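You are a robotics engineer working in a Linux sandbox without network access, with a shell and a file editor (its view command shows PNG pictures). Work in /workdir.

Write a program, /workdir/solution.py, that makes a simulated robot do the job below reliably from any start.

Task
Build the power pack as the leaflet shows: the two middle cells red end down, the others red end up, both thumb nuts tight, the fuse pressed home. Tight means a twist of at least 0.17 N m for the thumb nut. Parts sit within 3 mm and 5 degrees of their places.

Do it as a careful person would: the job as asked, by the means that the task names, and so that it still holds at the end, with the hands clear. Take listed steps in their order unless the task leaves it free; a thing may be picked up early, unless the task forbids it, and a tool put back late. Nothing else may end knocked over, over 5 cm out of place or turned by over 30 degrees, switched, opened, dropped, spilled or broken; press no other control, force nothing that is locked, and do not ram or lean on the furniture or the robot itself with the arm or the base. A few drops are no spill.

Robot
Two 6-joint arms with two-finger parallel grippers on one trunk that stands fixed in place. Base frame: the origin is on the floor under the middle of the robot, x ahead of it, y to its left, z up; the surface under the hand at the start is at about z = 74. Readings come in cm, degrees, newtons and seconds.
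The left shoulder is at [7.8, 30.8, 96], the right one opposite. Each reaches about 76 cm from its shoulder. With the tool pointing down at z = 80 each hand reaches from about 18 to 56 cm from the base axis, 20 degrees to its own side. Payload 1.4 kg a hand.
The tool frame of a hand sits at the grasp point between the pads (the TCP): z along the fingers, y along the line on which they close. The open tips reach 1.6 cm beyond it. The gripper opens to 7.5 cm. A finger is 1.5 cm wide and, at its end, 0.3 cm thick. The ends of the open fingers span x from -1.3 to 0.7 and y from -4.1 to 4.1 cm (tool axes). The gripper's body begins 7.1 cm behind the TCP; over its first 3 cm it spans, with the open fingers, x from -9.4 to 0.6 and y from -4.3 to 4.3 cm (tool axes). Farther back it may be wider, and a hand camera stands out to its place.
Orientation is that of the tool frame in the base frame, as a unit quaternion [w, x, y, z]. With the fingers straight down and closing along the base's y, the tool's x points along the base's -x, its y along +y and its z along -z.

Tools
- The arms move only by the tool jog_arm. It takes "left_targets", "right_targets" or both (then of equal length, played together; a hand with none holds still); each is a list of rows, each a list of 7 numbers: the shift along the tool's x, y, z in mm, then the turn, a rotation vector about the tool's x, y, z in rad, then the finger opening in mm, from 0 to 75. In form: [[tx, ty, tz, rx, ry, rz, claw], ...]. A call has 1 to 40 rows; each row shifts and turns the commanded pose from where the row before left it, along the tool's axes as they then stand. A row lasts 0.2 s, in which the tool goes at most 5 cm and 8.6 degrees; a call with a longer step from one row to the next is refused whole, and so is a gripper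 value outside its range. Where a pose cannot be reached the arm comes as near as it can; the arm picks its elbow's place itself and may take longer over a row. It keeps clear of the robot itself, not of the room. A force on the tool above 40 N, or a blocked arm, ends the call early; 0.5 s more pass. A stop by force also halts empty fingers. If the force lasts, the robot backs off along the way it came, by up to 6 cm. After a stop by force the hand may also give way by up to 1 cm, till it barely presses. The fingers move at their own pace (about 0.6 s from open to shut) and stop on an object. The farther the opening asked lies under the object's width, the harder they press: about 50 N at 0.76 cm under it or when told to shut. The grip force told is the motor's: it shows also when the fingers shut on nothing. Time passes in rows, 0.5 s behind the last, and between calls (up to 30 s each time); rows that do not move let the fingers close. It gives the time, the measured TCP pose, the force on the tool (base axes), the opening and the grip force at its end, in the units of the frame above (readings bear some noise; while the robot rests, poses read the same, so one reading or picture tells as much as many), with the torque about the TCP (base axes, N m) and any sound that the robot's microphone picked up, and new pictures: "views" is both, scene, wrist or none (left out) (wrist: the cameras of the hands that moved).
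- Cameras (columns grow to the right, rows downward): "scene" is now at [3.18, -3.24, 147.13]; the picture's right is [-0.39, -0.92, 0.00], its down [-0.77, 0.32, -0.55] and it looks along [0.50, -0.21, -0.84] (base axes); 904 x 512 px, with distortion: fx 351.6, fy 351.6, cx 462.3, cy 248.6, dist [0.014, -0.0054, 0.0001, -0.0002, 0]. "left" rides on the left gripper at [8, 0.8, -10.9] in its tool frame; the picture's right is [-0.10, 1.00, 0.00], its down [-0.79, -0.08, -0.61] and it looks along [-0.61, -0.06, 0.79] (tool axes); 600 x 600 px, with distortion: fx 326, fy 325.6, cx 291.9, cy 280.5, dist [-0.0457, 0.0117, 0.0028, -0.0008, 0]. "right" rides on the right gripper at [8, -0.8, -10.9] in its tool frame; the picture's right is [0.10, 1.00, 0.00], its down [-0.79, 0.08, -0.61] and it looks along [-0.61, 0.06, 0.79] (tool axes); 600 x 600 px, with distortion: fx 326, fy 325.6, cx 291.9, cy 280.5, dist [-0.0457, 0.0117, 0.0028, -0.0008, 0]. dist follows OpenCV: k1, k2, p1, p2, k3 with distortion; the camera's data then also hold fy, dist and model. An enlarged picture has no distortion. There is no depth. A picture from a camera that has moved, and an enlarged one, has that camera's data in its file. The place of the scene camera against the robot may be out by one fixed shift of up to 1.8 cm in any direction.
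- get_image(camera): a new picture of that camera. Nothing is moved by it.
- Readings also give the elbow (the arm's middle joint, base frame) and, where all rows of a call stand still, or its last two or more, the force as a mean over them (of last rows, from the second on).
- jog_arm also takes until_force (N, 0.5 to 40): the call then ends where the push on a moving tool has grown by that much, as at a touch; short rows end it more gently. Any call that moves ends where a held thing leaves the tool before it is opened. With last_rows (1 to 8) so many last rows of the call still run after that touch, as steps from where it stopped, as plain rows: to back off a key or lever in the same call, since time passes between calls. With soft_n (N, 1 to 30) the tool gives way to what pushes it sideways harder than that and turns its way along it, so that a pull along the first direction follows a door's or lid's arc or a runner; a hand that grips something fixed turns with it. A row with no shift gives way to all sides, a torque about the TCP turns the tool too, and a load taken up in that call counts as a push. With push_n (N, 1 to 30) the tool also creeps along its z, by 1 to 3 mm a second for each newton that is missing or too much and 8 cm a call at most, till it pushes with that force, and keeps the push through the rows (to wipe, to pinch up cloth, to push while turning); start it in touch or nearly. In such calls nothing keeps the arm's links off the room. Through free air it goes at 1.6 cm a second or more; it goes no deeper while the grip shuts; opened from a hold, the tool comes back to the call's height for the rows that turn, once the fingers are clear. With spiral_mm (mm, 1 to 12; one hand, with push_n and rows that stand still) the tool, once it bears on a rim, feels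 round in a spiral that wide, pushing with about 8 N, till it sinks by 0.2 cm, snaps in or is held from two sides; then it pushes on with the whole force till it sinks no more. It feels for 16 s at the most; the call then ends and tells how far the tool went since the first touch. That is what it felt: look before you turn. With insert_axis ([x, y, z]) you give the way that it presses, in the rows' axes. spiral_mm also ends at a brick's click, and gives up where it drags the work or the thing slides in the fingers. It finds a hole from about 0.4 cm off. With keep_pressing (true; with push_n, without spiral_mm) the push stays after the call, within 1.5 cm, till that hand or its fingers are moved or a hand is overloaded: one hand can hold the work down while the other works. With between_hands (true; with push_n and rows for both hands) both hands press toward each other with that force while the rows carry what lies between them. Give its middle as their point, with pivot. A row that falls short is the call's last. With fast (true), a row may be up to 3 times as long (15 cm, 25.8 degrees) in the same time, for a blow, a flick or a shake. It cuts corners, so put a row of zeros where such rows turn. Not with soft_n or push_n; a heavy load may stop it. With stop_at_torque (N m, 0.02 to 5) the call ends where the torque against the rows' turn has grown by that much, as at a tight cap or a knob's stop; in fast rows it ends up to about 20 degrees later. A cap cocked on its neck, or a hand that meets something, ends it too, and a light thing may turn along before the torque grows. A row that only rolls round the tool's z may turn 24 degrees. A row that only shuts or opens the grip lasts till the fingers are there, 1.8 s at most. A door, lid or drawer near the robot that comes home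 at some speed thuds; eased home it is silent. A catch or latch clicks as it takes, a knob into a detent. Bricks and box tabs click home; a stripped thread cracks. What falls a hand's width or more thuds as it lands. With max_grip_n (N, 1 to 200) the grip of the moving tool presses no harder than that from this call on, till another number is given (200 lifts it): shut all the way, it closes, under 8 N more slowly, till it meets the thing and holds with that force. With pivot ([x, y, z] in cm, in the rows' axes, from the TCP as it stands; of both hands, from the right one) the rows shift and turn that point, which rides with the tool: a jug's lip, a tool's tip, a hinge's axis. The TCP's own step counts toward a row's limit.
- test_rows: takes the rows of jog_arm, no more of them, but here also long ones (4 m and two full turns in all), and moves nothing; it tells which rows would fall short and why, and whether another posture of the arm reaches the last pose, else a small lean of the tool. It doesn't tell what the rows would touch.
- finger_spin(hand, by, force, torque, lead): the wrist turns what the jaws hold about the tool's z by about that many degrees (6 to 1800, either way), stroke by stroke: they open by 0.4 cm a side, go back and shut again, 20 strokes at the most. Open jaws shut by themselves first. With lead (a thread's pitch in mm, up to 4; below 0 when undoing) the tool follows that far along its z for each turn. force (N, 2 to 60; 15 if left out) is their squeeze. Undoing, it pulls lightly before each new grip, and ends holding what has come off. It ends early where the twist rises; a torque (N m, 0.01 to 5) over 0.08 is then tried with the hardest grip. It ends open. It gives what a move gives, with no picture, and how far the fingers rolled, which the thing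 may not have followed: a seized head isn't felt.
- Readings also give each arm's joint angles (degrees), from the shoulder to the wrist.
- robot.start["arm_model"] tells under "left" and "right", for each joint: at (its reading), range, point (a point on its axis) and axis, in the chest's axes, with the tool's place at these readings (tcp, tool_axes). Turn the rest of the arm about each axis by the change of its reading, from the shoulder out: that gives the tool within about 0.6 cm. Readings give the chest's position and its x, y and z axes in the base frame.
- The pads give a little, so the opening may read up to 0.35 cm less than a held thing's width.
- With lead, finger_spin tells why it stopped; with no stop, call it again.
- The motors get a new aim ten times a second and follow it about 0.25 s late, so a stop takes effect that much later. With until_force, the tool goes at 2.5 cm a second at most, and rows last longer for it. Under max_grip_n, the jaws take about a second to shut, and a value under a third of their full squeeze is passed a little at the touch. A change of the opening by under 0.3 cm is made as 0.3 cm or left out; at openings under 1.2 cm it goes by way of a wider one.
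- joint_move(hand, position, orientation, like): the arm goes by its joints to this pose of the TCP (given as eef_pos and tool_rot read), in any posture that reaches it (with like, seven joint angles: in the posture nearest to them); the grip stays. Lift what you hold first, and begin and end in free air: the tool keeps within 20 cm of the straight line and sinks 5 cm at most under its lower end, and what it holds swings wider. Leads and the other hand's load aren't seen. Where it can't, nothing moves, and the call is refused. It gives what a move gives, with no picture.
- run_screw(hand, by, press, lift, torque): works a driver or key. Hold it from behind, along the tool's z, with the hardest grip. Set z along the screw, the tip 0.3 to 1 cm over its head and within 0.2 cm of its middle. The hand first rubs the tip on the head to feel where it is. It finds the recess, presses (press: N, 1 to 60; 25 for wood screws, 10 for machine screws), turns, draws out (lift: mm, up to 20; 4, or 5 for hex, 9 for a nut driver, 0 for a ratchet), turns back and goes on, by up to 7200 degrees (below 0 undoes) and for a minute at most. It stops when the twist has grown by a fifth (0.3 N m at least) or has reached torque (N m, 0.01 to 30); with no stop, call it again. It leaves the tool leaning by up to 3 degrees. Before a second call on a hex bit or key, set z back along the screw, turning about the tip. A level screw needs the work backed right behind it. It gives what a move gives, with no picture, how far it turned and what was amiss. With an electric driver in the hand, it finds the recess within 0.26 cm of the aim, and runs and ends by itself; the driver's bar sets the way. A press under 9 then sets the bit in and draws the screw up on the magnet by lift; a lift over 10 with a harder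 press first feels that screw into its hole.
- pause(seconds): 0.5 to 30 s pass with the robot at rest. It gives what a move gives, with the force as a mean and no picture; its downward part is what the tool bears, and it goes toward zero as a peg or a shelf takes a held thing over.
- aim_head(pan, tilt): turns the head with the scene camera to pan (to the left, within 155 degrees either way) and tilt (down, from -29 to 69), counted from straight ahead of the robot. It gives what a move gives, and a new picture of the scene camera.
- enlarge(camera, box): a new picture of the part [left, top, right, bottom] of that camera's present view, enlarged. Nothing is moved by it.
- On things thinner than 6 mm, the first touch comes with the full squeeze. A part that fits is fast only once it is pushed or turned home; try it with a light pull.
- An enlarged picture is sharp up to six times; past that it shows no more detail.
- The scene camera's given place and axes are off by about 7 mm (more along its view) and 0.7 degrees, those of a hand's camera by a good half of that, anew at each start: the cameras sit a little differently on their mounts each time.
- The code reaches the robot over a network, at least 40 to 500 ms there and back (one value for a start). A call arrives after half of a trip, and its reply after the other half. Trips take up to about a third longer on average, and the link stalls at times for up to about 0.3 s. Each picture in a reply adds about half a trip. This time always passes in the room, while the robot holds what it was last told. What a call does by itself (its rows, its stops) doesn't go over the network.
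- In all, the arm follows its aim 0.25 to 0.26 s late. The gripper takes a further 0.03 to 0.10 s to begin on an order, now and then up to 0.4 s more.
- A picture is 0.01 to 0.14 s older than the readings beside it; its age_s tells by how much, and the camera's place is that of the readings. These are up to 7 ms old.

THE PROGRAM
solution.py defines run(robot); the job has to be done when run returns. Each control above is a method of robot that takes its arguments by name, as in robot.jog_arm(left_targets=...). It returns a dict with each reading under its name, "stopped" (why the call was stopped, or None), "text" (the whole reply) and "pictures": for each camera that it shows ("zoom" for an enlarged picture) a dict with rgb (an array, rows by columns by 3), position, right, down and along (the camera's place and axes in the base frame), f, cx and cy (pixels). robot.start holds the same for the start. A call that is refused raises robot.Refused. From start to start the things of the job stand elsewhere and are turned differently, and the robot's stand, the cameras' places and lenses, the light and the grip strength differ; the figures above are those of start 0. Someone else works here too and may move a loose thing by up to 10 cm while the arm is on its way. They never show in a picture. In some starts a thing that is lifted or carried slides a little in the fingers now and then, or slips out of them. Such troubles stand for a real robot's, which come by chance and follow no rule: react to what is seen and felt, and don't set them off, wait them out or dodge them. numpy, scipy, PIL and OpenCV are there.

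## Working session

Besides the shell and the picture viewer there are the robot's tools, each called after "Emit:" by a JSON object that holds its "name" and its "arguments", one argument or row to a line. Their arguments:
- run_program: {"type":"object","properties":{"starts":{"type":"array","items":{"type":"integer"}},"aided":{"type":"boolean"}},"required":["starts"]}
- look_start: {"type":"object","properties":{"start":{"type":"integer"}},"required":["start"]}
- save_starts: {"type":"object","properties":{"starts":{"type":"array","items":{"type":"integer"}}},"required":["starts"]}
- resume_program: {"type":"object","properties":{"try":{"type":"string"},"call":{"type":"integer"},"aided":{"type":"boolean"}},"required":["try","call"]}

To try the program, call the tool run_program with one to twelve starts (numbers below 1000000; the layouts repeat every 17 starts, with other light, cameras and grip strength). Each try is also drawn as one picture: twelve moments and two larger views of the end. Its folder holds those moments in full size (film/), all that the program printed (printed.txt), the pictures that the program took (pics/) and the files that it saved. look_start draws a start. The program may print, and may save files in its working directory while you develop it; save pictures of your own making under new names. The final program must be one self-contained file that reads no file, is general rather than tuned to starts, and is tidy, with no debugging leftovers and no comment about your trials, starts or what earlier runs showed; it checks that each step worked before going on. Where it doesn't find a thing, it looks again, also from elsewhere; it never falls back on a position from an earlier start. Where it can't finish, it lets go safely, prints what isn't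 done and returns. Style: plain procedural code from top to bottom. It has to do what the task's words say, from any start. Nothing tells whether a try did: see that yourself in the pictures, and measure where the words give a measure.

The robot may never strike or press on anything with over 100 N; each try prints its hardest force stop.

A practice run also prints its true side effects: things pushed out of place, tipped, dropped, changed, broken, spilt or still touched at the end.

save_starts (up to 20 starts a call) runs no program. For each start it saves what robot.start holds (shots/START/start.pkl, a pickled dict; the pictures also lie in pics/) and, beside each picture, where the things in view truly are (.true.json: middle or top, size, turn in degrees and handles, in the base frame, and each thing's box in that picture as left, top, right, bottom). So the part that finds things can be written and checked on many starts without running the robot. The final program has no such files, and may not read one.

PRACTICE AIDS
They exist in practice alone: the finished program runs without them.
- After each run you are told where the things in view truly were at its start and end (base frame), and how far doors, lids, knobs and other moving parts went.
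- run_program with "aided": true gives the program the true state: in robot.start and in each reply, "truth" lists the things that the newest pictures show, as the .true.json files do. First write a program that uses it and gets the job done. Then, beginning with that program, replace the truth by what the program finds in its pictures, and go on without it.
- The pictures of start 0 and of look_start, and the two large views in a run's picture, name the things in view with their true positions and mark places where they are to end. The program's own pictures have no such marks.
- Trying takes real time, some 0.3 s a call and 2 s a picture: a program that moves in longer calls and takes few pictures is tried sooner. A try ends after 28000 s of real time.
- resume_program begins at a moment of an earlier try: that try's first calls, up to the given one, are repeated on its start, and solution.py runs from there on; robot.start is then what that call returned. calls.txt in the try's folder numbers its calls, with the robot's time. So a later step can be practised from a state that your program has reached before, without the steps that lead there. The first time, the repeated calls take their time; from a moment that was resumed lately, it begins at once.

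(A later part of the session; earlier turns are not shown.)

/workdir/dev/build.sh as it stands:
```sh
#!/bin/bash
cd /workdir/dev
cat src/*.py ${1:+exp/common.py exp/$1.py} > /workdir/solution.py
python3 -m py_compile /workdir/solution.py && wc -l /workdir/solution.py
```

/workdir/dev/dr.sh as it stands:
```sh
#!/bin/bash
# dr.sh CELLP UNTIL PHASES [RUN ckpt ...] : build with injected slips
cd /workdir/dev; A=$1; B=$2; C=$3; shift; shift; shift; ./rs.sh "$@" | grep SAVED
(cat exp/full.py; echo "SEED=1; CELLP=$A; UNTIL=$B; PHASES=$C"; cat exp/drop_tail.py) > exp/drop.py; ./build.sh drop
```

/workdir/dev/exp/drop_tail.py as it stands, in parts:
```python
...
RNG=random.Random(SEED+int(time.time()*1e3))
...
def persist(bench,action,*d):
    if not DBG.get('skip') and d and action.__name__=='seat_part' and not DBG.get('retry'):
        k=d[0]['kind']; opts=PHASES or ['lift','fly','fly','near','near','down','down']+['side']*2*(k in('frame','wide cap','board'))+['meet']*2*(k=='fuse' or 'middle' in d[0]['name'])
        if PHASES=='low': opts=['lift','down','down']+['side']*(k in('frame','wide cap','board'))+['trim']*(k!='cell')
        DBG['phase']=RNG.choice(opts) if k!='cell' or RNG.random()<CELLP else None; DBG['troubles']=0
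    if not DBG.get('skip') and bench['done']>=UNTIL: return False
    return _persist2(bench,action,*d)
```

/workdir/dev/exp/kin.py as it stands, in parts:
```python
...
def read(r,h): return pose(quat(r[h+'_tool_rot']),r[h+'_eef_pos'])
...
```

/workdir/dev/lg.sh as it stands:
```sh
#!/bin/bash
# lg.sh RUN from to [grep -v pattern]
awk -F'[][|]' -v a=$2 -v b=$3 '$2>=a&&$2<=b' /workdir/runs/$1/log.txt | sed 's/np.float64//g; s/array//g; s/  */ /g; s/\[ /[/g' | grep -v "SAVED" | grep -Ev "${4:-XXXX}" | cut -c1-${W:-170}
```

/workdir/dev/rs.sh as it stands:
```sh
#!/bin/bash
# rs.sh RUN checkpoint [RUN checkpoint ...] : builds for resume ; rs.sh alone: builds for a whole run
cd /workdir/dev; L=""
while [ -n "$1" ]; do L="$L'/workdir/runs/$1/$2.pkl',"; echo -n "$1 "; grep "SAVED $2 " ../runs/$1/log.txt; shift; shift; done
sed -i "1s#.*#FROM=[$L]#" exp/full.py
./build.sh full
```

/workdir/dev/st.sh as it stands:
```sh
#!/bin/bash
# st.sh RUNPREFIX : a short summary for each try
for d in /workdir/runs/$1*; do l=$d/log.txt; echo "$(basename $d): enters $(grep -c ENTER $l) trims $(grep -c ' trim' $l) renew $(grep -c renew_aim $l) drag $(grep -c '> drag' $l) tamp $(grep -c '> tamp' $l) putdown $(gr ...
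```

```bash
cd /workdir/dev; cat src/b_vision.py src/f_calib.py
```

```text
# ----------------------------------------------------------------------------- shapes

def outline_box(hx, hy, r=0.0, at=(0, 0)):
    """Corners of a rectangle with rounded corners, counter-clockwise."""
    points = []
    for k, (sx, sy) in enumerate(((1, 1), (-1, 1), (-1, -1), (1, -1))):
        for a in np.linspace(0, np.pi / 2, 5 if r else 1) + k * np.pi / 2:
            points.append((at[0] + sx * (hx - r) + r * np.cos(a), at[1] + sy * (hy - r) + r * np.sin(a)))
    return np.array(points)


def outline_disc(r, at=(0, 0), n=28, phase=0.0):
    a = phase + np.arange(n) * 2 * np.pi / n
    return np.c_[np.cos(a), np.sin(a)] * r * (1.004 if n > 12 else 1) + at


def prism(outline, z0, z1, colour, holes=(), bevel=0.0, step=0.2):
    """An upright convex solid with round through holes: its planes and sample points on its edges."""
    side = np.roll(outline, -1, 0) - outline
    length = np.linalg.norm(side, axis=1)
    along = np.c_[side / length[:, None], np.zeros(len(side))]
    normal = np.c_[along[:, 1], -along[:, 0], along[:, 2]]
    planes = np.r_[np.c_[normal, (normal[:, :2] * outline).sum(1)], [(0, 0, 1, z1), (0, 0, -1, -z0)]]
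    edges = []
    for k in range(len(outline)):
        n = max(1, round(length[k] / step))
        for t in (np.arange(n) + 0.5) / n:
            for z, cap in ((z0, -UP), (z1, UP)):
                point = np.r_[outline[k] + t * side[k], z] - bevel * (normal[k] + cap)
                edges.append(np.r_[point, along[k], normal[k], cap, bevel])
        n = round((z1 - z0) / step)
        for t in (np.arange(n) + 0.5) / max(n, 1):
            edges.append(np.r_[outline[k], z0 + t * (z1 - z0), UP, normal[k], normal[k - 1], 0])
    for x, y, r in holes:
        for a in np.arange(0, 2 * np.pi, 2 * np.pi / max(12, round(2 * np.pi * r / step))):
            out = np.array([np.cos(a), np.sin(a), 0])
            edges.append(np.r_[np.r_[x, y, z1] + r * out, np.cross(UP, out), UP, -UP - 1e-3 * out, 0])
    middle = np.r_[outline.mean(0), (z0 + z1) / 2]
    corners = np.r_[np.c_[outline, np.full(len(outline), z0)], np.c_[outline, np.full(len(outline), z1)]]
    return dict(planes=planes, edges=np.array(edges), colour=colour, holes=holes, z=(z0, z1), frame=np.eye(4),
                corners=corners, middle=middle, radius=np.linalg.norm(corners - middle, axis=1).max())


def hull(corners, colour="none", step=0.6):
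    """A convex solid by its corners. Without a colour it only hides things and takes up room."""
    corners = np.array(corners, float)
    mesh = ConvexHull(corners)
    edges = []
    for face, others in enumerate(mesh.neighbors):
        for k, other in enumerate(others):
            n1, n2 = mesh.equations[[face, other], :3]
            a, b = corners[sorted(np.delete(mesh.simplices[face], k))]
            n = round(np.linalg.norm(b - a) / step) if face < other and n1 @ n2 < 0.9999 else 0
            edges += [np.r_[a + (b - a) * (i + 0.5) / n, unit(b - a), n1, n2, 0] for i in range(n)]
    planes = np.unique(mesh.equations.round(6), axis=0) * (1, 1, 1, -1)
    middle = corners.mean(0)
    return dict(planes=planes, edges=np.reshape(edges, (-1, 13)), colour=colour, holes=(), frame=np.eye(4),
                corners=corners, middle=middle, radius=np.linalg.norm(corners - middle, axis=1).max())


def placed(shape, T):
    return [dict(s, frame=T @ s["frame"]) for s in shape]


def cast(shape, rays):
    """For unit rays from the origin: the distance to the first solid that each meets, and its index."""
    near, which = np.full(len(rays), np.inf), np.full(len(rays), -1)
    for k, s in enumerate(shape):
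        back = inv(s["frame"])
        eye, d = back[:3, 3], rays @ back[:3, :3].T
        to = s["middle"] - eye
        ids = np.flatnonzero(to @ to - (d @ to) ** 2 < s["radius"] ** 2)
        if not len(ids):
            continue
        d = d[ids]
        slope = d @ s["planes"][:, :3].T
        t = (s["planes"][:, 3] - s["planes"][:, :3] @ eye) / np.where(abs(slope) < 1e-9, 1e-9, slope)
        t_in, t_out = np.where(slope < 0, t, -np.inf).max(1), np.where(slope >= 0, t, np.inf).min(1)
        hit = (t_in < t_out) & (t_in > 0)
        for x, y, r in s["holes"]:
            a, b = (eye[:2] + d[:, :2] * u[:, None] - (x, y) for u in (t_in, t_out))
            inside = np.hypot(*a.T) < r
            hit &= ~(inside & (np.hypot(*b.T) < r))
            t_in = np.where(inside, t_out - 1e-3, t_in)
        hit &= t_in < near[ids]
        near[ids[hit]], which[ids[hit]] = t_in[hit], k
    return near, which


def contour(shape, T, others=()):
    """The visible outline of a shape at pose T in the camera's frame, among other solids in that frame.

    Gives points and outward directions in the shape's frame, and the colour on either side."""
    own = placed(shape, T)
    points, outward, owner = [], [], []
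    for k, s in enumerate(own):
        e, R = s["edges"], s["frame"][:3, :3]
        if not len(e) or s["colour"] == "none":
            continue
        p = move_points(s["frame"], e[:, :3])
        n1, n2 = e[:, 6:9] @ R.T, e[:, 9:12] @ R.T
        keep = (n1 * p).sum(1) * (n2 * p).sum(1) < 0
        out = unit(np.cross(e[keep, 3:6] @ R.T, p[keep]))
        out *= np.sign((out * (n1 + n2)[keep]).sum(1))[:, None]
        points.append(p[keep] + out * e[keep, 12:13])
        outward.append(out)
        owner.append(np.full(keep.sum(), k))
    p, out, owner = np.concatenate(points), np.concatenate(outward), np.concatenate(owner)
    scene = own + list(others)
    colours = np.array([COLOURS.index(s["colour"]) for s in scene] + [0])
    depth = np.linalg.norm(p, axis=1)
    _, inner = cast(scene, unit(p - 0.05 * out))
    beyond, outer = cast(scene, unit(p + 0.1 * out))
    keep = (inner == owner) & (beyond > depth - 0.3) & (p[:, 2] > 1)
    rim = outer == owner
    keep &= np.where(rim, colours[owner] != COLOURS.index("black"), colours[outer] != colours[owner])
    return move_points(inv(T), p[keep]), out[keep] @ T[:3, :3], colours[owner][keep], colours[outer][keep]


# ----------------------------------------------------------------------------- pictures

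HUES = {"red": (2, 15, 0.26), "orange": (33, 15, 0.2), "brass": (62, 24, 0.12), "green": (148, 35, 0.11),
        "blue": (-122, 35, 0.12), "wood": (46, 22, 0.08), "copper": (45, 20, 0.1)}
COLOURS = ["none", "black", "white", "grey", *HUES]
AKIN = {"orange": ("copper",), "brass": ("copper", "wood")}


def tint(rgb):
    """Red less green and green less blue, whatever the brightness."""
    return -np.diff(rgb, axis=-1) / (rgb.sum(-1, keepdims=True) + 20)


def likeness(rgb):
    """How much each pixel looks like each of COLOURS, from 0 to 1. Greys are told apart by contrast alone."""
    total, (u, v) = rgb.sum(-1) + 20, np.moveaxis(tint(rgb), -1, 0)
    strength, hue = np.hypot(u, v), np.degrees(np.arctan2(v, u))
    plain = np.clip((0.2 - strength) / 0.1, 0, 1)
    maps = [np.ones_like(total), np.clip((330 - total) / 120, 0, 1) * np.maximum(plain, total < 90), plain, plain]
    for name in COLOURS[4:]:
        middle, width, full = HUES[name]
        off = abs((hue - middle + 180) % 360 - 180)
        maps.append(np.clip(2 - off / width * 1.3, 0, 1) * np.clip(1.5 * strength / full - 0.5, 0, 1))
    brass = COLOURS.index("brass")
    maps[brass] = np.maximum(maps[brass], np.clip((rgb[..., :2].min(-1) - 215) / 25, 0, 1))
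    return np.stack(maps, -1).astype(np.float32)


def project(picture, p):
    return p[..., :2] / np.maximum(p[..., 2:], 0.1) * picture["f"] + (picture["cx"], picture["cy"])


def sample(image, uv):
    """Bilinear samples of an image at an array of pixel places of shape (rows, columns, 2)."""
    return cv2.remap(image, uv.astype(np.float32), None, cv2.INTER_LINEAR, borderMode=cv2.BORDER_REPLICATE)


def step_match(inside, outside, colour, behind):
    """How well pairs of colours across an edge agree with the expected ones, from 0 to 1."""
    a, b = likeness(inside), likeness(outside)
    pick = lambda maps, c: np.take_along_axis(maps, np.broadcast_to(c[..., None], maps.shape[:-1] + (1,)), -1)[..., 0]
    brighter = np.log((inside.sum(-1) + 20) / (outside.sum(-1) + 20))
    change = np.linalg.norm(inside - outside, axis=-1) / (inside.sum(-1) + outside.sum(-1) + 40)
    hue_step = np.maximum(1.3 * (1 - pick(b, colour)), np.linalg.norm(tint(inside) - tint(outside), axis=-1) / 0.07 - 0.6)
    contrast = np.select([colour == 1, colour == 2, (colour == 3) | (colour == behind)],
                         [-brighter / 0.45, brighter / 0.18, change / 0.06], hue_step)
    contrast = np.where((colour <= 3) & (behind > 3), np.maximum(contrast, pick(b, behind) - pick(a, behind)), contrast)
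    return pick(a, colour) * np.clip(contrast, 0, 1) * np.where(behind > 3, 0.4 + 0.6 * pick(b, behind), 1)


def edge_candidates(picture, uv, normal, colour, behind, reach):
    """Along each normal: the offsets in pixels of the three steps that fit best, and their merits."""
    gap = picture["gap"]
    s = np.arange(-reach - gap - 1, reach + gap + 2)
    profile = sample(picture["image"], uv[:, None] + s[None, :, None] * normal[:, None])
    slope = np.linalg.norm(profile[:, 2:] - profile[:, :-2], axis=-1)[:, gap - 1:len(s) - gap - 1]
    before, here, after = slope[:, :-2], slope[:, 1:-1], slope[:, 2:]
    inside, outside = profile[:, 1:-2 * gap - 1], profile[:, 2 * gap + 1:-1]
    merit = step_match(inside, outside, colour[:, None], behind[:, None])
    merit *= (here >= before) & (here > after)
    merit *= np.clip(here / (0.25 * np.linalg.norm(inside - outside, axis=-1) + 4), 0, 1) ** 2
    offset = s[gap + 1:-gap - 1] + 0.5 * (after - before) / np.maximum(2 * here - before - after, 1e-3)
    best = np.argsort(-merit, 1)[:, :3]
    return np.take_along_axis(offset, best, 1), np.take_along_axis(merit, best, 1)


def in_picture(picture, uv, margin=3):
    h, w = picture["image"].shape[:2]
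    return (uv[..., 0] > margin) & (uv[..., 1] > margin) & (uv[..., 0] < w - margin) & (uv[..., 1] < h - margin)


def nudge(T, d):
    return T @ pose(rot(d[3:]), d[:3])


def difference(A, B):
    """The nudge that takes A to B."""
    D = inv(A) @ B
    return np.r_[D[:3, 3], rotvec(D[:3, :3])]


def refine(picture, shape, T, prior, spread, others=(), reach=0.5):
    """Fits a shape's pose in the camera's frame to the edges in a picture.

    The pose is expected at prior, give or take spread (cm and degrees, in the shape's own axes).
    Gives the pose, the share of the outline that was found, and the number of outline points."""
    stiffness = np.diag(1 / np.r_[spread[:3], np.radians(spread[3:])] ** 2)
    scale = picture["f"] / np.linalg.norm(T[:3, 3])
    fine = max(0.8, 0.025 * scale)
    for span in (max(reach * scale, 4), max(0.4 * reach * scale, 4), 3 * fine + 1):
        points, out, colour, behind = contour(shape, T, others)
        p = move_points(T, points)
        uv = project(picture, p)
        keep = in_picture(picture, uv)
        if keep.sum() < 12:
            return T, 0.0, int(keep.sum())
        points, uv = points[keep], uv[keep]
        normal = unit(project(picture, p[keep] + 0.01 * out[keep] @ T[:3, :3].T) - uv)
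        offset, merit = edge_candidates(picture, uv, normal, colour[keep], behind[keep], int(np.ceil(span)))
        for sigma in np.geomspace(max(span / 2, fine), max(span / 6, fine), 6):
            p = move_points(T, points)
            miss = offset - ((project(picture, p) - uv) * normal).sum(1)[:, None]
            weight = merit * np.exp(-0.5 * (miss / sigma) ** 2)
            found = weight.max(1)
            weight /= weight.sum(1, keepdims=True) + 0.15
            g = picture["f"] / p[:, 2:] * np.c_[normal, -(normal * p[:, :2]).sum(1) / p[:, 2]] @ T[:3, :3]
            J = np.c_[g, np.cross(points, g)]
            trust = 0.5 / sigma ** 2
            H = trust * J.T @ (J * weight.sum(1)[:, None]) + stiffness
            T = nudge(T, np.linalg.solve(H, trust * J.T @ (weight * miss).sum(1) + stiffness @ difference(T, prior)))
    return T, float(np.minimum(found / 0.5, 1).mean()), len(points)


def search(picture, shape, starts, shifts, others=(), slack=0.2, keep=3):
    """Slides a shape's outline over a picture. starts are poses and shifts are vectors, in the camera's frame.

    Gives the best few poses that differ from each other, each with its score."""
    blur = 0.35 * slack * picture["f"] / np.linalg.norm(starts[0][:3, 3])
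    image = cv2.GaussianBlur(picture["image"], (0, 0), max(blur, 0.5))
    results = []
    for T in starts:
        points, out, colour, behind = contour(shape, T, [s for s in others if s["colour"] != "none"])
        if len(points) < 12:
            continue
        ids = np.linspace(0, len(points) - 1, min(len(points), 110)).astype(int)
        p, out = move_points(T, points[ids]), out[ids] @ T[:3, :3].T
        inner, outer = (project(picture, shifts[:, None] + p + side * slack * out) for side in (-1, 1))
        match = step_match(sample(image, inner), sample(image, outer), colour[ids][None], behind[ids][None])
        seen = in_picture(picture, inner)
        if "covered" in picture:
            seen &= sample(picture["covered"], inner) < 0.5
        score = (match * seen).sum(1) / np.maximum(seen.sum(1), 0.6 * len(ids))
        results += [(float(score[k]), pose(p=shifts[k]) @ T) for k in np.argsort(-score)[:keep * 4]]
    best = []
    for score, T in sorted(results, key=lambda r: -r[0]):
        apart = [difference(T, B) for _, B in best]
        if len(best) < keep and all(np.linalg.norm(d[:3]) > 4 * slack or np.linalg.norm(d[3:]) > 0.3 for d in apart):
            best.append((score, T))
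    return best


def camera_frame(picture):
    return rigid(pose(np.array([picture["right"], picture["down"], picture["along"]]).T, picture["position"]))


def prepare(picture):
    """Readies a picture without distortion for fitting."""
    rgb = picture["rgb"].astype(np.float32)
    small = rgb[::6, ::6].reshape(-1, 3)
    grey = small[(np.ptp(small, axis=1) < 0.25 * small.max(1)) & (small.min(1) > 60) & (small.max(1) < 235)]
    cast_of = np.median(grey / grey.mean(1, keepdims=True), 0) if len(grey) > 200 else np.ones(3)
    return dict(image=cv2.GaussianBlur(rgb / cast_of.astype(np.float32), (0, 0), 0.8), gap=3,
                frame=camera_frame(picture), f=picture["f"], cx=picture["cx"], cy=picture["cy"])


# ----------------------------------------------------------------------------- looking with the hands

SIGHT = unit(np.array([-0.42, 0.0, 0.91]))


def corners_of(shape, T):
    return np.concatenate([move_points(T @ s["frame"], s["corners"]) for s in shape])


def grid(reach, step, heights=(0.0,)):
    ticks = np.arange(-round(reach / step), round(reach / step) + 1) * step
    return np.array([(x, y, z) for x in ticks for y in ticks for z in heights if np.hypot(x, y) <= reach + step / 2])


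def hand_picture(arm, u, v, half):
    """A square from a hand's camera, enlarged, with the camera's calibrated pose and the fingers that are in the way."""
    size = min(arm["lens"]["rgb"].shape[:2])
    half = int(np.clip(half, size / 8, size / 2))
    u, v = np.clip((u, v), half, size - half).astype(int).tolist()
    reply = arm["robot"].enlarge(camera=arm["hand"], box=[u - half, v - half, u + half, v + half])
    picture = prepare(reply["pictures"]["zoom"])
    own = placed(hand_outline(round(arm["width"], 1)), inv(arm["mount"]))
    return dict(picture, frame=tool(arm) @ arm["mount"], own=own, covered=coverage(picture, own))


@functools.lru_cache(200)
def hand_outline(opening):
    return fingers(opening + 0.1, 0.1) + PALM


def look(arm, points, margin=1.5):
    """A picture from a hand's camera that takes in these places."""
    lens = arm["lens"]
    seen = move_points(inv(tool(arm) @ arm["mount"]), points)
    uv = np.clip(project(lens, seen), 0, lens["rgb"].shape[0])
    half = np.ptp(uv, axis=0).max() / 2 + margin * lens["f"] / max(seen[:, 2].mean(), 5)
    return hand_picture(arm, *(uv.min(0) + uv.max(0)) / 2, half)


def coverage(picture, solids):
    """Marks the pixels that these solids, given in the camera's frame, cover."""
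    mask = np.zeros(picture["image"].shape[:2], np.float32)
    for s in solids:
        corners = move_points(s["frame"], s["corners"])
        corners = corners[corners[:, 2] > 0.5]
        if len(corners) > 2:
            cv2.fillConvexPoly(mask, cv2.convexHull(project(picture, corners).clip(-4000, 4000).astype(np.int32)), 1)
    return mask


def sighting_poses(hand, target, count):
    """Joint angles, as unlike each other as may be, from which a hand's camera sees a target from the robot's side."""
    options = []
    bearing = np.degrees(np.arctan2(target[1] - 30 * SIDE[hand], target[0] - 6))
    for turn, lean, sway, height in itertools.product(range(-90, 91, 15), (-10, 5, 20, 35), (-15, 0, 15), (17, 21)):
        R = rz(bearing + turn) @ rx(sway) @ pointing(0, lean)
        sight, camera = R @ SIGHT, R @ (8, 0, -10.9)
        distance = (TABLE + height + camera[2] - target[2]) / max(-sight[2], 0.01)
        T = pose(R, target - distance * sight - camera)
        front = move_points(T, hand_body(7.5)["points"])[:, 0].max()
        if distance < 40 and room(hand, T) > 6 and T[0, 3] > 20 and front < target[0] + 5 and T[1, 3] * SIDE[hand] > -18:
            options.append(inverse(hand, T))
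    if len(options) <= count:
        return options
    options = np.array(options)
    chosen = [options[np.argmin(np.linalg.norm(options - options.mean(0), axis=1))]]
    while len(chosen) < count:
        apart = np.linalg.norm((options[:, None] - np.array(chosen)) * (1, 1, 1, 1, 1, 0.7), axis=2)
        chosen.append(options[apart.min(1).argmax()])
    return sorted(chosen, key=lambda q: q[5] * SIDE[hand])


def find_fingers(arm, pictures):
    """Sets the camera's place on the hand from the fingers' outline in pictures with different backgrounds."""
    picture = dict(pictures[0], image=np.percentile([p["image"] for p in pictures], 75, axis=0).astype(np.float32))
    del picture["covered"]
    shape, expected = fingertips(), inv(arm["mount"])
    T = search(picture, shape, [expected], grid(1.0, 0.1, (-1, -0.5, 0, 0.5, 1)), slack=0.12, keep=1)[0][1]
    T, score, _ = refine(picture, shape, T, expected, (0.5, 0.5, 0.5, 0.02, 0.02, 0.02), reach=0.3)
    arm["fingers"] = (T, np.array([0.06, 0.04, 0.1])) if score > 0.6 else (expected, np.full(3, 0.35))


def solve_offsets(arms, sightings, base):
    """Fits the joints' offsets, the cameras' mounts and the base's place to all sightings of the base."""

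    def unpack(x):
        fits = {arm["hand"]: (v[:6], inv(nudge(arm["fingers"][0], np.r_[v[6:9], np.radians(v[9:])])))
                for arm, v in zip(arms, x[4:].reshape(-1, 12))}
        return fits, pose(p=x[:3]) @ base @ pose(rz(x[3]))

    def misses(x):
        fits, place = unpack(x)
        out = [x[:4] / (0.7, 0.7, 0.03, 0.4)]
        out += [v / np.r_[[2.5] * 6, arm["fingers"][1], [0.3] * 3] for arm, v in zip(arms, x[4:].reshape(-1, 12))]
        for hand, read, seen in sightings:
            d = difference(forward(hand, read + fits[hand][0]) @ fits[hand][1] @ seen, place)
            out.append(np.r_[d[:3] / (0.06, 0.06, 0.08), np.degrees(d[3:]) / 0.25])
        return np.concatenate(out)

    result = least_squares(misses, np.zeros(4 + 12 * len(arms)), loss="soft_l1", f_scale=2)
    fits, place = unpack(result.x)
    for arm in arms:
        offset, arm["mount"] = fits[arm["hand"]]
        arm["q"] = arm["q"] - arm["offset"] + offset
        arm["offset"][:] = offset
    return place, float(np.sqrt(np.mean(result.fun[-6 * len(sightings):] ** 2)))


def park_pose(hand):
    return inverse(hand, pose(pointing(0), (22, 45 * SIDE[hand], 100)))


def calibrate(arms, base):
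    """Looks at the base from several postures of each arm to learn where the hands and cameras truly are."""
    sightings, expected = [], base
    for arm in arms:
        arm.update(q=arm["q"] - arm["offset"], mount=arm["given_mount"], fingers=(inv(arm["given_mount"]), np.full(3, 0.35)))
        arm["offset"][:] = 0
    for arm in arms:
        lens, pictures, before = arm["lens"], [], len(sightings)
        for q in sighting_poses(arm["hand"], base[:3, 3] + 2 * UP, 5):
            drive(arm, paced(arm, between(arm["q"], q), 20))
            picture = hand_picture(arm, lens["cx"], lens["cy"] - 0.2 * lens["f"], 0.58 * lens["f"])
            pictures.append(picture)
            view = inv(picture["frame"])
            starts = [view @ expected @ pose(rz(turn)) for turn in (-6, 0, 6)]
            fits = []
            for _, T in search(picture, BASE, starts, grid(5, 0.3, (-2, 0, 2)), slack=0.3, keep=2):
                for reach in (1.0, 0.3):
                    T, score, _ = refine(picture, BASE, T, T, (2, 2, 2, 4, 4, 4), picture["own"], reach)
                fits.append((score, T))
            score, T = max(fits, key=lambda fit: fit[0])
            if score > 0.6:
                sightings.append((arm["hand"], arm["q"] - arm["offset"], T))
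                expected, _ = solve_offsets(arms, sightings, base)
        drive(arm, paced(arm, between(arm["q"], park_pose(arm["hand"])), 20))
        need(len(sightings) >= before + 3, "the %s hand's camera does not see the base" % arm["hand"])
        find_fingers(arm, pictures)
    place, misfit = solve_offsets(arms, sightings, base)
    need(misfit < 3.5, "the looks at the base do not agree")
    return place
```

```bash
cd /workdir/dev; ./rs.sh; cp -r src src_1445
```

```text
2689 /workdir/solution.py
```

Emit:
{"name": "run_program", "arguments": {
  "starts": [100,102,103,104,105,106]
}}

```text
start 100: the program ran to its end; ended at 1458 s after 642 calls; force stops 0; side effects: none; picture: runs/055_start100/film.png
truly, at the start (base frame, cm): pack base middle [59.4, -2.3, 78.9], turned 86.0 degrees; cell middle [64.8, 12.5, 77.2], turned -142.0 degrees; cell middle [56.5, 16.4, 77.6], turned -109.0 degrees; cell middle [55.1, 12.0, 77.6], turned -109.0 degrees; cell middle [52.9, 22.5, 77.6], turned -109.0 degrees; cell middle [51.4, 18.1, 77.6], turned -109.0 degrees; cell middle [37.8, -7.4, 77.2], turned -51.0 degrees; spacer frame middle [41.4, 16.1, 74.4], turned -88.0 degrees; wide contact cap middle [37.5, -16.1, 74.6], turned -53.0 degrees; narrow contact cap middle [37.6, -23.7, 74.6], turned 103.0 degrees; protection board middle [50.4, -39.8, 75.4], turned -39.0 degrees; thumb nut middle [49.6, 2.5, 74.7], turned -15.0 degrees; thumb nut middle [44.9, 4.0, 74.7], turned -62.0 degrees; fuse middle [53.4, -14.6, 74.6], turned 14.0 degrees; blue plug middle [38.1, 41.5, 74.6], turned -90.0 degrees; white plug middle [37.9, 37.0, 74.6], turned -90.0 degrees
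truly, at the end (base frame, cm): pack base middle [38.9, 6.4, 78.9], turned 85.0 degrees; cell middle [37.4, 9.2, 78.5], turned 71.0 degrees; cell middle [40.3, 3.6, 78.5], turned -104.0 degrees; cell middle [37.0, 3.9, 78.5], turned -64.0 degrees; cell middle [37.1, 6.5, 78.5], turned 53.0 degrees; spacer frame middle [38.9, 6.3, 80.6], turned -95.0 degrees; wide contact cap middle [38.7, 5.0, 81.7], turned 85.0 degrees; narrow contact cap middle [39.1, 9.1, 81.7], turned 85.0 degrees; protection board middle [38.9, 6.3, 82.4], turned 85.0 degrees; thumb nut middle [38.4, 0.8, 83.3], turned 122.0 degrees; thumb nut middle [39.4, 12.0, 83.3], turned -9.0 degrees; fuse middle [38.9, 6.3, 84.3], turned 85.0 degrees; blue plug middle [38.1, 41.5, 74.6], turned -90.0 degrees; white plug middle [37.9, 37.0, 74.6], turned -90.0 degrees; purple plug middle [38.1, 32.5, 74.5], turned -90.0 degrees; pink plug middle [38.1, 28.0, 74.5], turned -90.0 degrees
[94] T: the frame is not where it was
The pack is built.

start 102: the program ran to its end; ended at 1246 s after 544 calls; force stops 0; side effects: none; picture: runs/055_start102/film.png
truly, at the start (base frame, cm): pack base middle [49.3, -1.8, 78.9], turned -88.0 degrees; cell middle [55.1, 30.1, 77.2], turned -114.0 degrees; cell middle [55.4, 16.2, 77.6], turned -85.0 degrees; cell middle [61.6, -5.3, 77.2], turned -59.0 degrees; cell middle [49.6, 20.3, 77.6], turned -85.0 degrees; cell middle [50.0, 15.7, 77.6], turned -85.0 degrees; cell middle [35.2, 14.9, 77.2], turned -122.0 degrees; spacer frame middle [42.1, 16.6, 74.4], turned -90.0 degrees; wide contact cap middle [35.0, -27.5, 74.6], turned -86.0 degrees; protection board middle [43.4, -33.5, 75.4], turned -89.0 degrees; thumb nut middle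 [39.4, -1.3, 74.7], turned -172.0 degrees; thumb nut middle [38.4, -16.9, 74.7], turned 147.0 degrees; fuse middle [53.7, -41.5, 74.4], turned -51.0 degrees; blue plug middle [38.1, 41.5, 74.6], turned -90.0 degrees; white plug middle [37.9, 37.0, 74.6], turned -90.0 degrees; purple plug middle [38.2, 32.5, 74.5], turned -90.0 degrees
truly, at the end (base frame, cm): pack base middle [39.4, -5.3, 78.9], turned -92.0 degrees; cell middle [41.2, -2.6, 78.5], turned 164.0 degrees; cell middle [37.6, -7.9, 78.5], turned -24.0 degrees; cell middle [37.8, -2.5, 78.5], turned 162.0 degrees; cell middle [37.6, -5.2, 78.5], turned 118.0 degrees; cell middle [41.1, -5.4, 78.5], turned 4.0 degrees; spacer frame middle [39.4, -5.3, 80.6], turned -92.0 degrees; wide contact cap middle [39.4, -3.9, 81.7], turned -93.0 degrees; narrow contact cap middle [39.3, -8.0, 81.7], turned -92.0 degrees; protection board middle [39.4, -5.4, 82.4], turned -91.0 degrees; thumb nut middle [39.5, 0.3, 83.3], turned 121.0 degrees; thumb nut middle [39.2, -10.9, 83.3], turned -73.0 degrees; fuse middle [39.4, -5.4, 84.3], turned 88.0 degrees; blue plug middle [38.1, 41.5, 74.6], turned -90.0 degrees; white plug middle [37.9, 37.0, 74.6], turned -90.0 degrees; purple plug middle [38.2, 32.5, 74.5], turned -90.0 degrees
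The pack is built.

start 103: the program ran to its end; ended at 1256 s after 555 calls; force stops 0; side effects: none; picture: runs/055_start103/film.png
truly, at the start (base frame, cm): pack base middle [50.5, -12.4, 78.9], turned -14.0 degrees; cell middle [58.9, 6.3, 77.2], turned 147.0 degrees; cell middle [49.9, 7.0, 77.6], turned -97.0 degrees; cell middle [49.3, 2.5, 77.6], turned -97.0 degrees; cell middle [45.1, 12.3, 77.6], turned -97.0 degrees; cell middle [44.6, 7.7, 77.6], turned -97.0 degrees; cell middle [31.4, -10.9, 77.2], turned -178.0 degrees; spacer frame middle [34.8, 5.8, 74.4], turned -90.0 degrees; wide contact cap middle [36.1, -18.6, 74.6], turned -31.0 degrees; narrow contact cap middle [48.3, -48.5, 74.6], turned -46.0 degrees; protection board middle [58.8, -37.6, 75.8], turned -176.0 degrees; thumb nut middle [32.5, -6.1, 74.7], turned -84.0 degrees; thumb nut middle [33.9, -33.0, 74.7], turned -160.0 degrees; fuse middle [37.7, -40.2, 74.4], turned 47.0 degrees; blue plug middle [33.1, 31.5, 74.6], turned -90.0 degrees; white plug middle [32.9, 27.0, 74.6], turned -90.0 degrees
truly, at the end (base frame, cm): pack base middle [42.1, -15.9, 78.9], turned -26.0 degrees; cell middle [43.8, -18.6, 78.5], turned -47.0 degrees; cell middle [45.2, -15.5, 78.5], turned -158.0 degrees; cell middle [38.9, -16.2, 78.5], turned -164.0 degrees; cell middle [41.4, -17.4, 78.5], turned 60.0 degrees; cell middle [42.9, -14.4, 78.5], turned 72.0 degrees; spacer frame middle [42.1, -15.9, 80.6], turned 154.0 degrees; wide contact cap middle [40.9, -15.3, 81.7], turned -26.0 degrees; narrow contact cap middle [44.6, -17.1, 81.7], turned -26.0 degrees; protection board middle [42.2, -15.9, 82.4], turned -26.0 degrees; thumb nut middle [47.2,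 -18.3, 83.3], turned 146.0 degrees; thumb nut middle [37.1, -13.5, 83.3], turned 86.0 degrees; fuse middle [42.2, -15.9, 84.3], turned -25.0 degrees; blue plug middle [33.1, 31.5, 74.6], turned -90.0 degrees; white plug middle [32.9, 27.0, 74.6], turned -90.0 degrees; purple plug middle [33.2, 22.5, 74.5], turned -90.0 degrees
The pack is built.

start 104: the program ran to its end; ended at 1470 s after 530 calls; force stops 0; side effects: none; picture: runs/055_start104/film.png
truly, at the start (base frame, cm): pack base middle [44.8, -0.3, 78.9], turned 173.0 degrees; cell middle [40.3, 25.5, 77.2], turned -93.0 degrees; cell middle [46.0, 16.1, 77.6], turned -92.0 degrees; cell middle [45.8, 11.5, 77.6], turned -92.0 degrees; cell middle [40.8, 20.9, 77.6], turned -92.0 degrees; cell middle [40.6, 16.3, 77.6], turned -92.0 degrees; cell middle [25.6, -7.3, 77.2], turned 10.0 degrees; spacer frame middle [31.8, 15.4, 74.4], turned -80.0 degrees; wide contact cap middle [52.6, -19.4, 74.6], turned 66.0 degrees; narrow contact cap middle [30.1, -13.8, 74.6], turned -133.0 degrees; protection board middle [39.7, -24.0, 76.0], turned -176.0 degrees; thumb nut middle [29.0, -24.2, 74.7], turned -175.0 degrees; thumb nut middle [28.9, 3.9, 74.7], turned -148.0 degrees; fuse middle [23.8, -16.0, 74.4], turned 172.0 degrees; board rest middle [40.4, -18.1, 75.0], turned -86.0 degrees; cell holder middle [43.3, 16.2, 74.8], turned -92.0 degrees
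truly, at the end (base frame, cm): pack base middle [36.3, -0.9, 78.9], turned -150.0 degrees; cell middle [37.1, -2.4, 78.5], turned 61.0 degrees; cell middle [33.1, -0.8, 78.5], turned -135.0 degrees; cell middle [37.8, 2.0, 78.5], turned 108.0 degrees; cell middle [35.5, 0.6, 78.5], turned 37.0 degrees; cell middle [34.8, -3.7, 78.5], turned -45.0 degrees; cell middle [39.5, -1.1, 78.5], turned -13.0 degrees; spacer frame middle [36.3, -0.9, 80.6], turned -151.0 degrees; wide contact cap middle [37.5, -0.2, 81.7], turned 29.0 degrees; narrow contact cap middle [33.9, -2.3, 81.7], turned 30.0 degrees; protection board middle [36.4, -0.9, 82.4], turned -150.0 degrees; thumb nut middle [31.5, -3.7, 83.3], turned 74.0 degrees; thumb nut middle [41.2, 1.9, 83.3], turned -139.0 degrees; fuse middle [36.4, -0.9, 84.3], turned -150.0 degrees; blue plug middle [28.1, 41.5, 74.6], turned -90.0 degrees; white plug middle [27.9, 37.0, 74.6], turned -90.0 degrees
The pack is built.

start 105: the program ran to its end; ended at 1281 s after 512 calls; force stops 0; side effects: none; picture: runs/055_start105/film.png
truly, at the start (base frame, cm): pack base middle [44.0, -2.5, 78.9], turned -5.0 degrees; cell middle [54.4, 18.2, 77.2], turned 142.0 degrees; cell middle [42.7, 13.8, 77.6], turned -66.0 degrees; cell middle [44.6, 9.6, 77.6], turned -66.0 degrees; cell middle [35.9, 15.7, 77.6], turned -66.0 degrees; cell middle [37.7, 11.5, 77.6], turned -66.0 degrees; cell middle [26.3, -17.1, 77.2], turned 178.0 degrees; spacer frame middle [27.0, 12.4, 74.4], turned -101.0 degrees; wide contact cap middle [33.1, -35.2, 74.6], turned 83.0 degrees; narrow contact cap middle [29.8, -21.2, 74.6], turned 84.0 degrees; protection board middle [48.3, -26.7, 75.8], turned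 157.0 degrees; thumb nut middle [29.2, -9.3, 74.7], turned -67.0 degrees; thumb nut middle [24.2, -28.0, 74.7], turned -51.0 degrees; fuse middle [43.0, -16.2, 74.4], turned -83.0 degrees; blue plug middle [28.1, 36.5, 74.6], turned -90.0 degrees; white plug middle [27.9, 32.0, 74.6], turned -90.0 degrees
truly, at the end (base frame, cm): pack base middle [37.1, -3.3, 78.9], turned -52.0 degrees; cell middle [37.4, -6.5, 78.5], turned 145.0 degrees; cell middle [36.8, -0.1, 78.5], turned -128.0 degrees; cell middle [40.1, -4.3, 78.5], turned -155.0 degrees; cell middle [35.8, -4.4, 78.5], turned -88.0 degrees; cell middle [34.1, -2.2, 78.5], turned -119.0 degrees; cell middle [38.4, -2.2, 78.5], turned -57.0 degrees; spacer frame middle [37.2, -3.3, 80.6], turned -52.0 degrees; wide contact cap middle [36.3, -2.3, 81.7], turned -52.0 degrees; narrow contact cap middle [38.8, -5.4, 81.7], turned -52.0 degrees; protection board middle [37.1, -3.4, 82.4], turned -52.0 degrees; thumb nut middle [40.6, -7.7, 83.3], turned 74.0 degrees; thumb nut middle [33.7, 1.1, 83.3], turned 149.0 degrees; fuse middle [37.2, -3.4, 84.3], turned 127.0 degrees; blue plug middle [28.1, 36.5, 74.6], turned -90.0 degrees; white plug middle [27.9, 32.0, 74.6], turned -90.0 degrees
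[383] T: the fingers do not get round the cell
The pack is built.

start 106: the program ran to its end; ended at 1286 s after 549 calls; force stops 0; side effects: none; picture: runs/055_start106/film.png
truly, at the start (base frame, cm): pack base middle [54.2, -0.5, 78.9], turned 159.0 degrees; cell middle [59.2, 24.6, 77.2], turned 85.0 degrees; cell middle [55.2, 14.8, 77.6], turned -90.0 degrees; cell middle [55.2, 10.2, 77.6], turned -90.0 degrees; cell middle [49.8, 19.4, 77.6], turned -90.0 degrees; cell middle [49.8, 14.8, 77.6], turned -90.0 degrees; cell middle [34.2, -8.1, 77.2], turned -114.0 degrees; spacer frame middle [38.2, 17.4, 74.4], turned -108.0 degrees; wide contact cap middle [52.3, -39.9, 74.6], turned 2.0 degrees; narrow contact cap middle [34.3, -15.1, 74.6], turned -119.0 degrees; protection board middle [55.0, -17.2, 76.2], turned 160.0 degrees; thumb nut middle [38.6, 5.9, 74.7], turned -76.0 degrees; thumb nut middle [41.4, -5.9, 74.7], turned -128.0 degrees; fuse middle [41.1, -30.6, 74.4], turned -139.0 degrees; blue plug middle [38.1, 41.5, 74.6], turned -90.0 degrees; white plug middle [37.9, 37.0, 74.6], turned -90.0 degrees
truly, at the end (base frame, cm): pack base middle [38.1, -2.1, 78.9], turned 72.0 degrees; cell middle [38.9, -5.2, 78.5], turned -23.0 degrees; cell middle [37.4, 1.0, 78.5], turned -135.0 degrees; cell middle [40.7, -0.1, 78.5], turned -165.0 degrees; cell middle [39.8, -2.7, 78.5], turned -62.0 degrees; cell middle [36.5, -1.6, 78.5], turned -160.0 degrees; cell middle [35.7, -4.1, 78.5], turned -179.0 degrees; spacer frame middle [38.1, -2.1, 80.6], turned -108.0 degrees; wide contact cap middle [37.7, -3.4, 81.7], turned 71.0 degrees; narrow contact cap middle [39.0, 0.5, 81.7], turned -108.0 degrees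; protection board middle [38.1, -2.2, 82.4], turned 71.0 degrees; thumb nut middle [36.4, -7.4, 83.3], turned -28.0 degrees; thumb nut middle [39.9, 3.2, 83.3], turned -133.0 degrees; fuse middle [38.1, -2.2, 84.3], turned 71.0 degrees; blue plug middle [38.1, 41.5, 74.6], turned -90.0 degrees; white plug middle [37.9, 37.0, 74.6], turned -90.0 degrees
The pack is built.
```

```bash
cd /workdir/dev; ./st.sh 055; n=$(grep -m1 TROUBLE ../runs/055_start100/log.txt | sed 's/\[\([0-9]*\)|.*/\1/'); W=170 ./lg.sh 055_start100 $((n-4)) $((n+22)) "locate .* True"; n=$(grep -m1 TROUBLE ../runs/055_start105/log.txt | sed 's/\[\([0-9]*\)|.*/\1/'); W=170 ./lg.sh 055_start105 $((n-10)) $((n+25)) "locate [^c].* True"
```

```text
055_start100: enters 19 trims 21 renew 37 drag 1 tamp 0 putdown 4 fails:  fuse 1 snd snap 
[33|94] TROUBLE the frame is not where it was
055_start102: enters 13 trims 20 renew 21 drag 0 tamp 0 putdown 3 fails:  fuse 1 snd snap 
055_start103: enters 13 trims 20 renew 19 drag 0 tamp 0 putdown 4 fails:  fuse 1 snd snap 
055_start104: enters 13 trims 16 renew 31 drag 0 tamp 0 putdown 0 fails:  fuse 1 snd snap 
055_start105: enters 15 trims 24 renew 14 drag 0 tamp 0 putdown 0 fails:  1 board[0  fuse 1 snd snap 
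[158|383] TROUBLE the fingers do not get round the cell
055_start106: enters 14 trims 18 renew 27 drag 0 tamp 0 putdown 3 fails:  fuse 1 snd snap 
[29|68] calib 10 rms 1.31 [59.09 -1.57 73.99]
[29|68] found [('board', [50.6, -39.3, 75.5]), ('rest', [48.0, -19.9, 75.0]), ('wide cap', [37.4, -15.7, 74.6]), ('narrow cap', [37.7, -23.3, 74.6]), ('cell', [64.1, 13.3
[29|68] == ready_base ()
[29|68] PLAN (([59.1, -1.6]), (87.0), (100.8)) (([39.5, 4.5]), (75.0), (1.9)) [('frame', ([41., 17.])), ('nut', ([49., 3.])), ('nut', ([44., 5.]))] 5.4s
[29|68] > pick_up frame left
[29|68] > renew_aim left
[31|94] > renew_aim left
[33|94] locate frame False [0.11, 0.09, 0.1, 0.1] moved [0. 0. 0.] turn [0. 0. 0.] at [40.8 16.58 73.98]
[33|94] TROUBLE the frame is not where it was
[33|94] at find_again < pick_up < set_aside < ready_base < persist
[33|94] > clear_hands
[36|99] > renew_aim right
[37|100] > renew_aim left
[39|105] > survey
[44|106] found [] missing ['frame']
[48|112] SEEK frame near [35.6 10.8 74.1] score 1.00 [35.6 10.8 74.5] up [0.01 0. 1. ] cpu 18 TRUE []
[50|138] SEEK frame near [35.6 10.8 74.5] score 1.00 [35.5 11. 74.4] up [0.01 0.01 1. ] cpu 10 TRUE []
[50|138] SIZE frame [35.6 10.8 74.5] to [35.5 10.91 74.37] up [0.01 0.01 1. ] TRUE []
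[50|138] PLAN (([59.1, -1.6]), (87.0), (100.8)) (([39.5, 4.5]), (75.0), (1.9)) [('nut', ([49., 3.])), ('nut', ([44., 5.])), ('frame', ([35., 11.]))] 4.8s
[50|138] > pick_up nut left
[51|157] > renew_aim left
[148|364] SINK True [0.16 -0.06 -0.26 -0.2 -0.26 0.11] [-0.3, 0.9, -0.2]
[151|368] pack score [0.83] change [0.01 0.01 -0.01 -0.08 -0.06 -0.03]
[151|368] SEAT cell [0.06 0.02 -0.32] tilt 1.5 [0.83, 0.91]
[151|368] == seat_part outer cell 4
[151|368] > pick_up cell left
[152|372] > renew_aim left
[154|373] locate cell True [0.87] moved [0.07 0.08 -0.37] turn [0.14 -0.16 1.09] at [55.05 18.89 73.81]
[158|383] grasp left cell lean 10 miss [-0.52 -0.03 -0.53 0.07 -0.96 0.13] w 3.19 q [-13. 63. 51. 58. 0. 4.]
[158|383] TROUBLE the fingers do not get round the cell
[158|383] at grasp < grasp < pick_up < take < fetch < place_part < seat_part < persist
[158|383] > clear_hands
[161|389] > renew_aim right
[162|390] > renew_aim left
[164|395] > survey
[169|396] locate cell True [0.96] moved [0.21 -0. 0. ] turn [-0.01 0.5 -3.82] at [55.26 18.89 73.81]
[169|396] found [] missing []
[169|396] > pick_up cell left
[171|405] locate cell True [0.88] moved [0.14 -0.11 -0.33] turn [0.44 -0.55 -7.67] at [55.19 18.78 73.48]
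[174|412] grasp left cell lean 20 miss [-0.18 0.04 -0.05 -0.22 -0.32 0.16] w 1.69 q [-12. 54. 67. 45. 12. 41.]
[176|414] hold cell score [0.42, 0.92] change [-0.16 -0.03 -0.11 0.23 0.16 -0.1 ] vs grip [-0.33 -0.03 -0.16 0.23 -0.16 -0.1 ] w 1.69
[177|419] > renew_aim left
[179|420] hold cell score [0.84, 0.86] change [0. -0. -0. 0. 0. -0.] vs grip [-0.33 -0.03 -0.16 0.23 -0.16 -0.1 ] w 1.69
[179|420] pack score [0.81] change [0.09 0.18 0.12 -0.16 0.43 0.41]
[182|425] hold cell score [0.76, 0.78] change [0. -0. 0. 0. -0. -0.] vs grip [-0.33 -0.03 -0.16 0.23 -0.16 -0.1 ] w 1.69
[182|425] pack score [0.73] change [-0. 0.02 -0.02 -0.05 -0.04 0.06]
[183|428] ENTER outer cell 4 [0 0] True [0.19 -0.08 0.64 -0.21 -0.21 0.03] [1.2, -1.5, -1.1]
```

```bash
cd /workdir/dev; python3 - <<'E'
s=open('exp/drop_tail.py').read()
s=s.replace("if k!='cell' or RNG.random()<CELLP else None","if (k!='cell' or RNG.random()<CELLP) and (not ONLY or k in ONLY) else None")
open('exp/drop_tail.py','w').write(s)
s=open('dr.sh').read()
s=s.replace('PHASES=$C"','PHASES=$C; ONLY=\'$ONLY\'.split(\',\') if \'$ONLY\' else None"')
open('dr.sh','w').write(s)
E
ONLY=nut,fuse ./dr.sh 0 99 "'low'"; grep -n "^SEED" ../solution.py
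```

```text
2729 /workdir/solution.py
2690:SEED=1; CELLP=0; UNTIL=99; PHASES='low'; ONLY='nut,fuse'.split(',') if 'nut,fuse' else None
```

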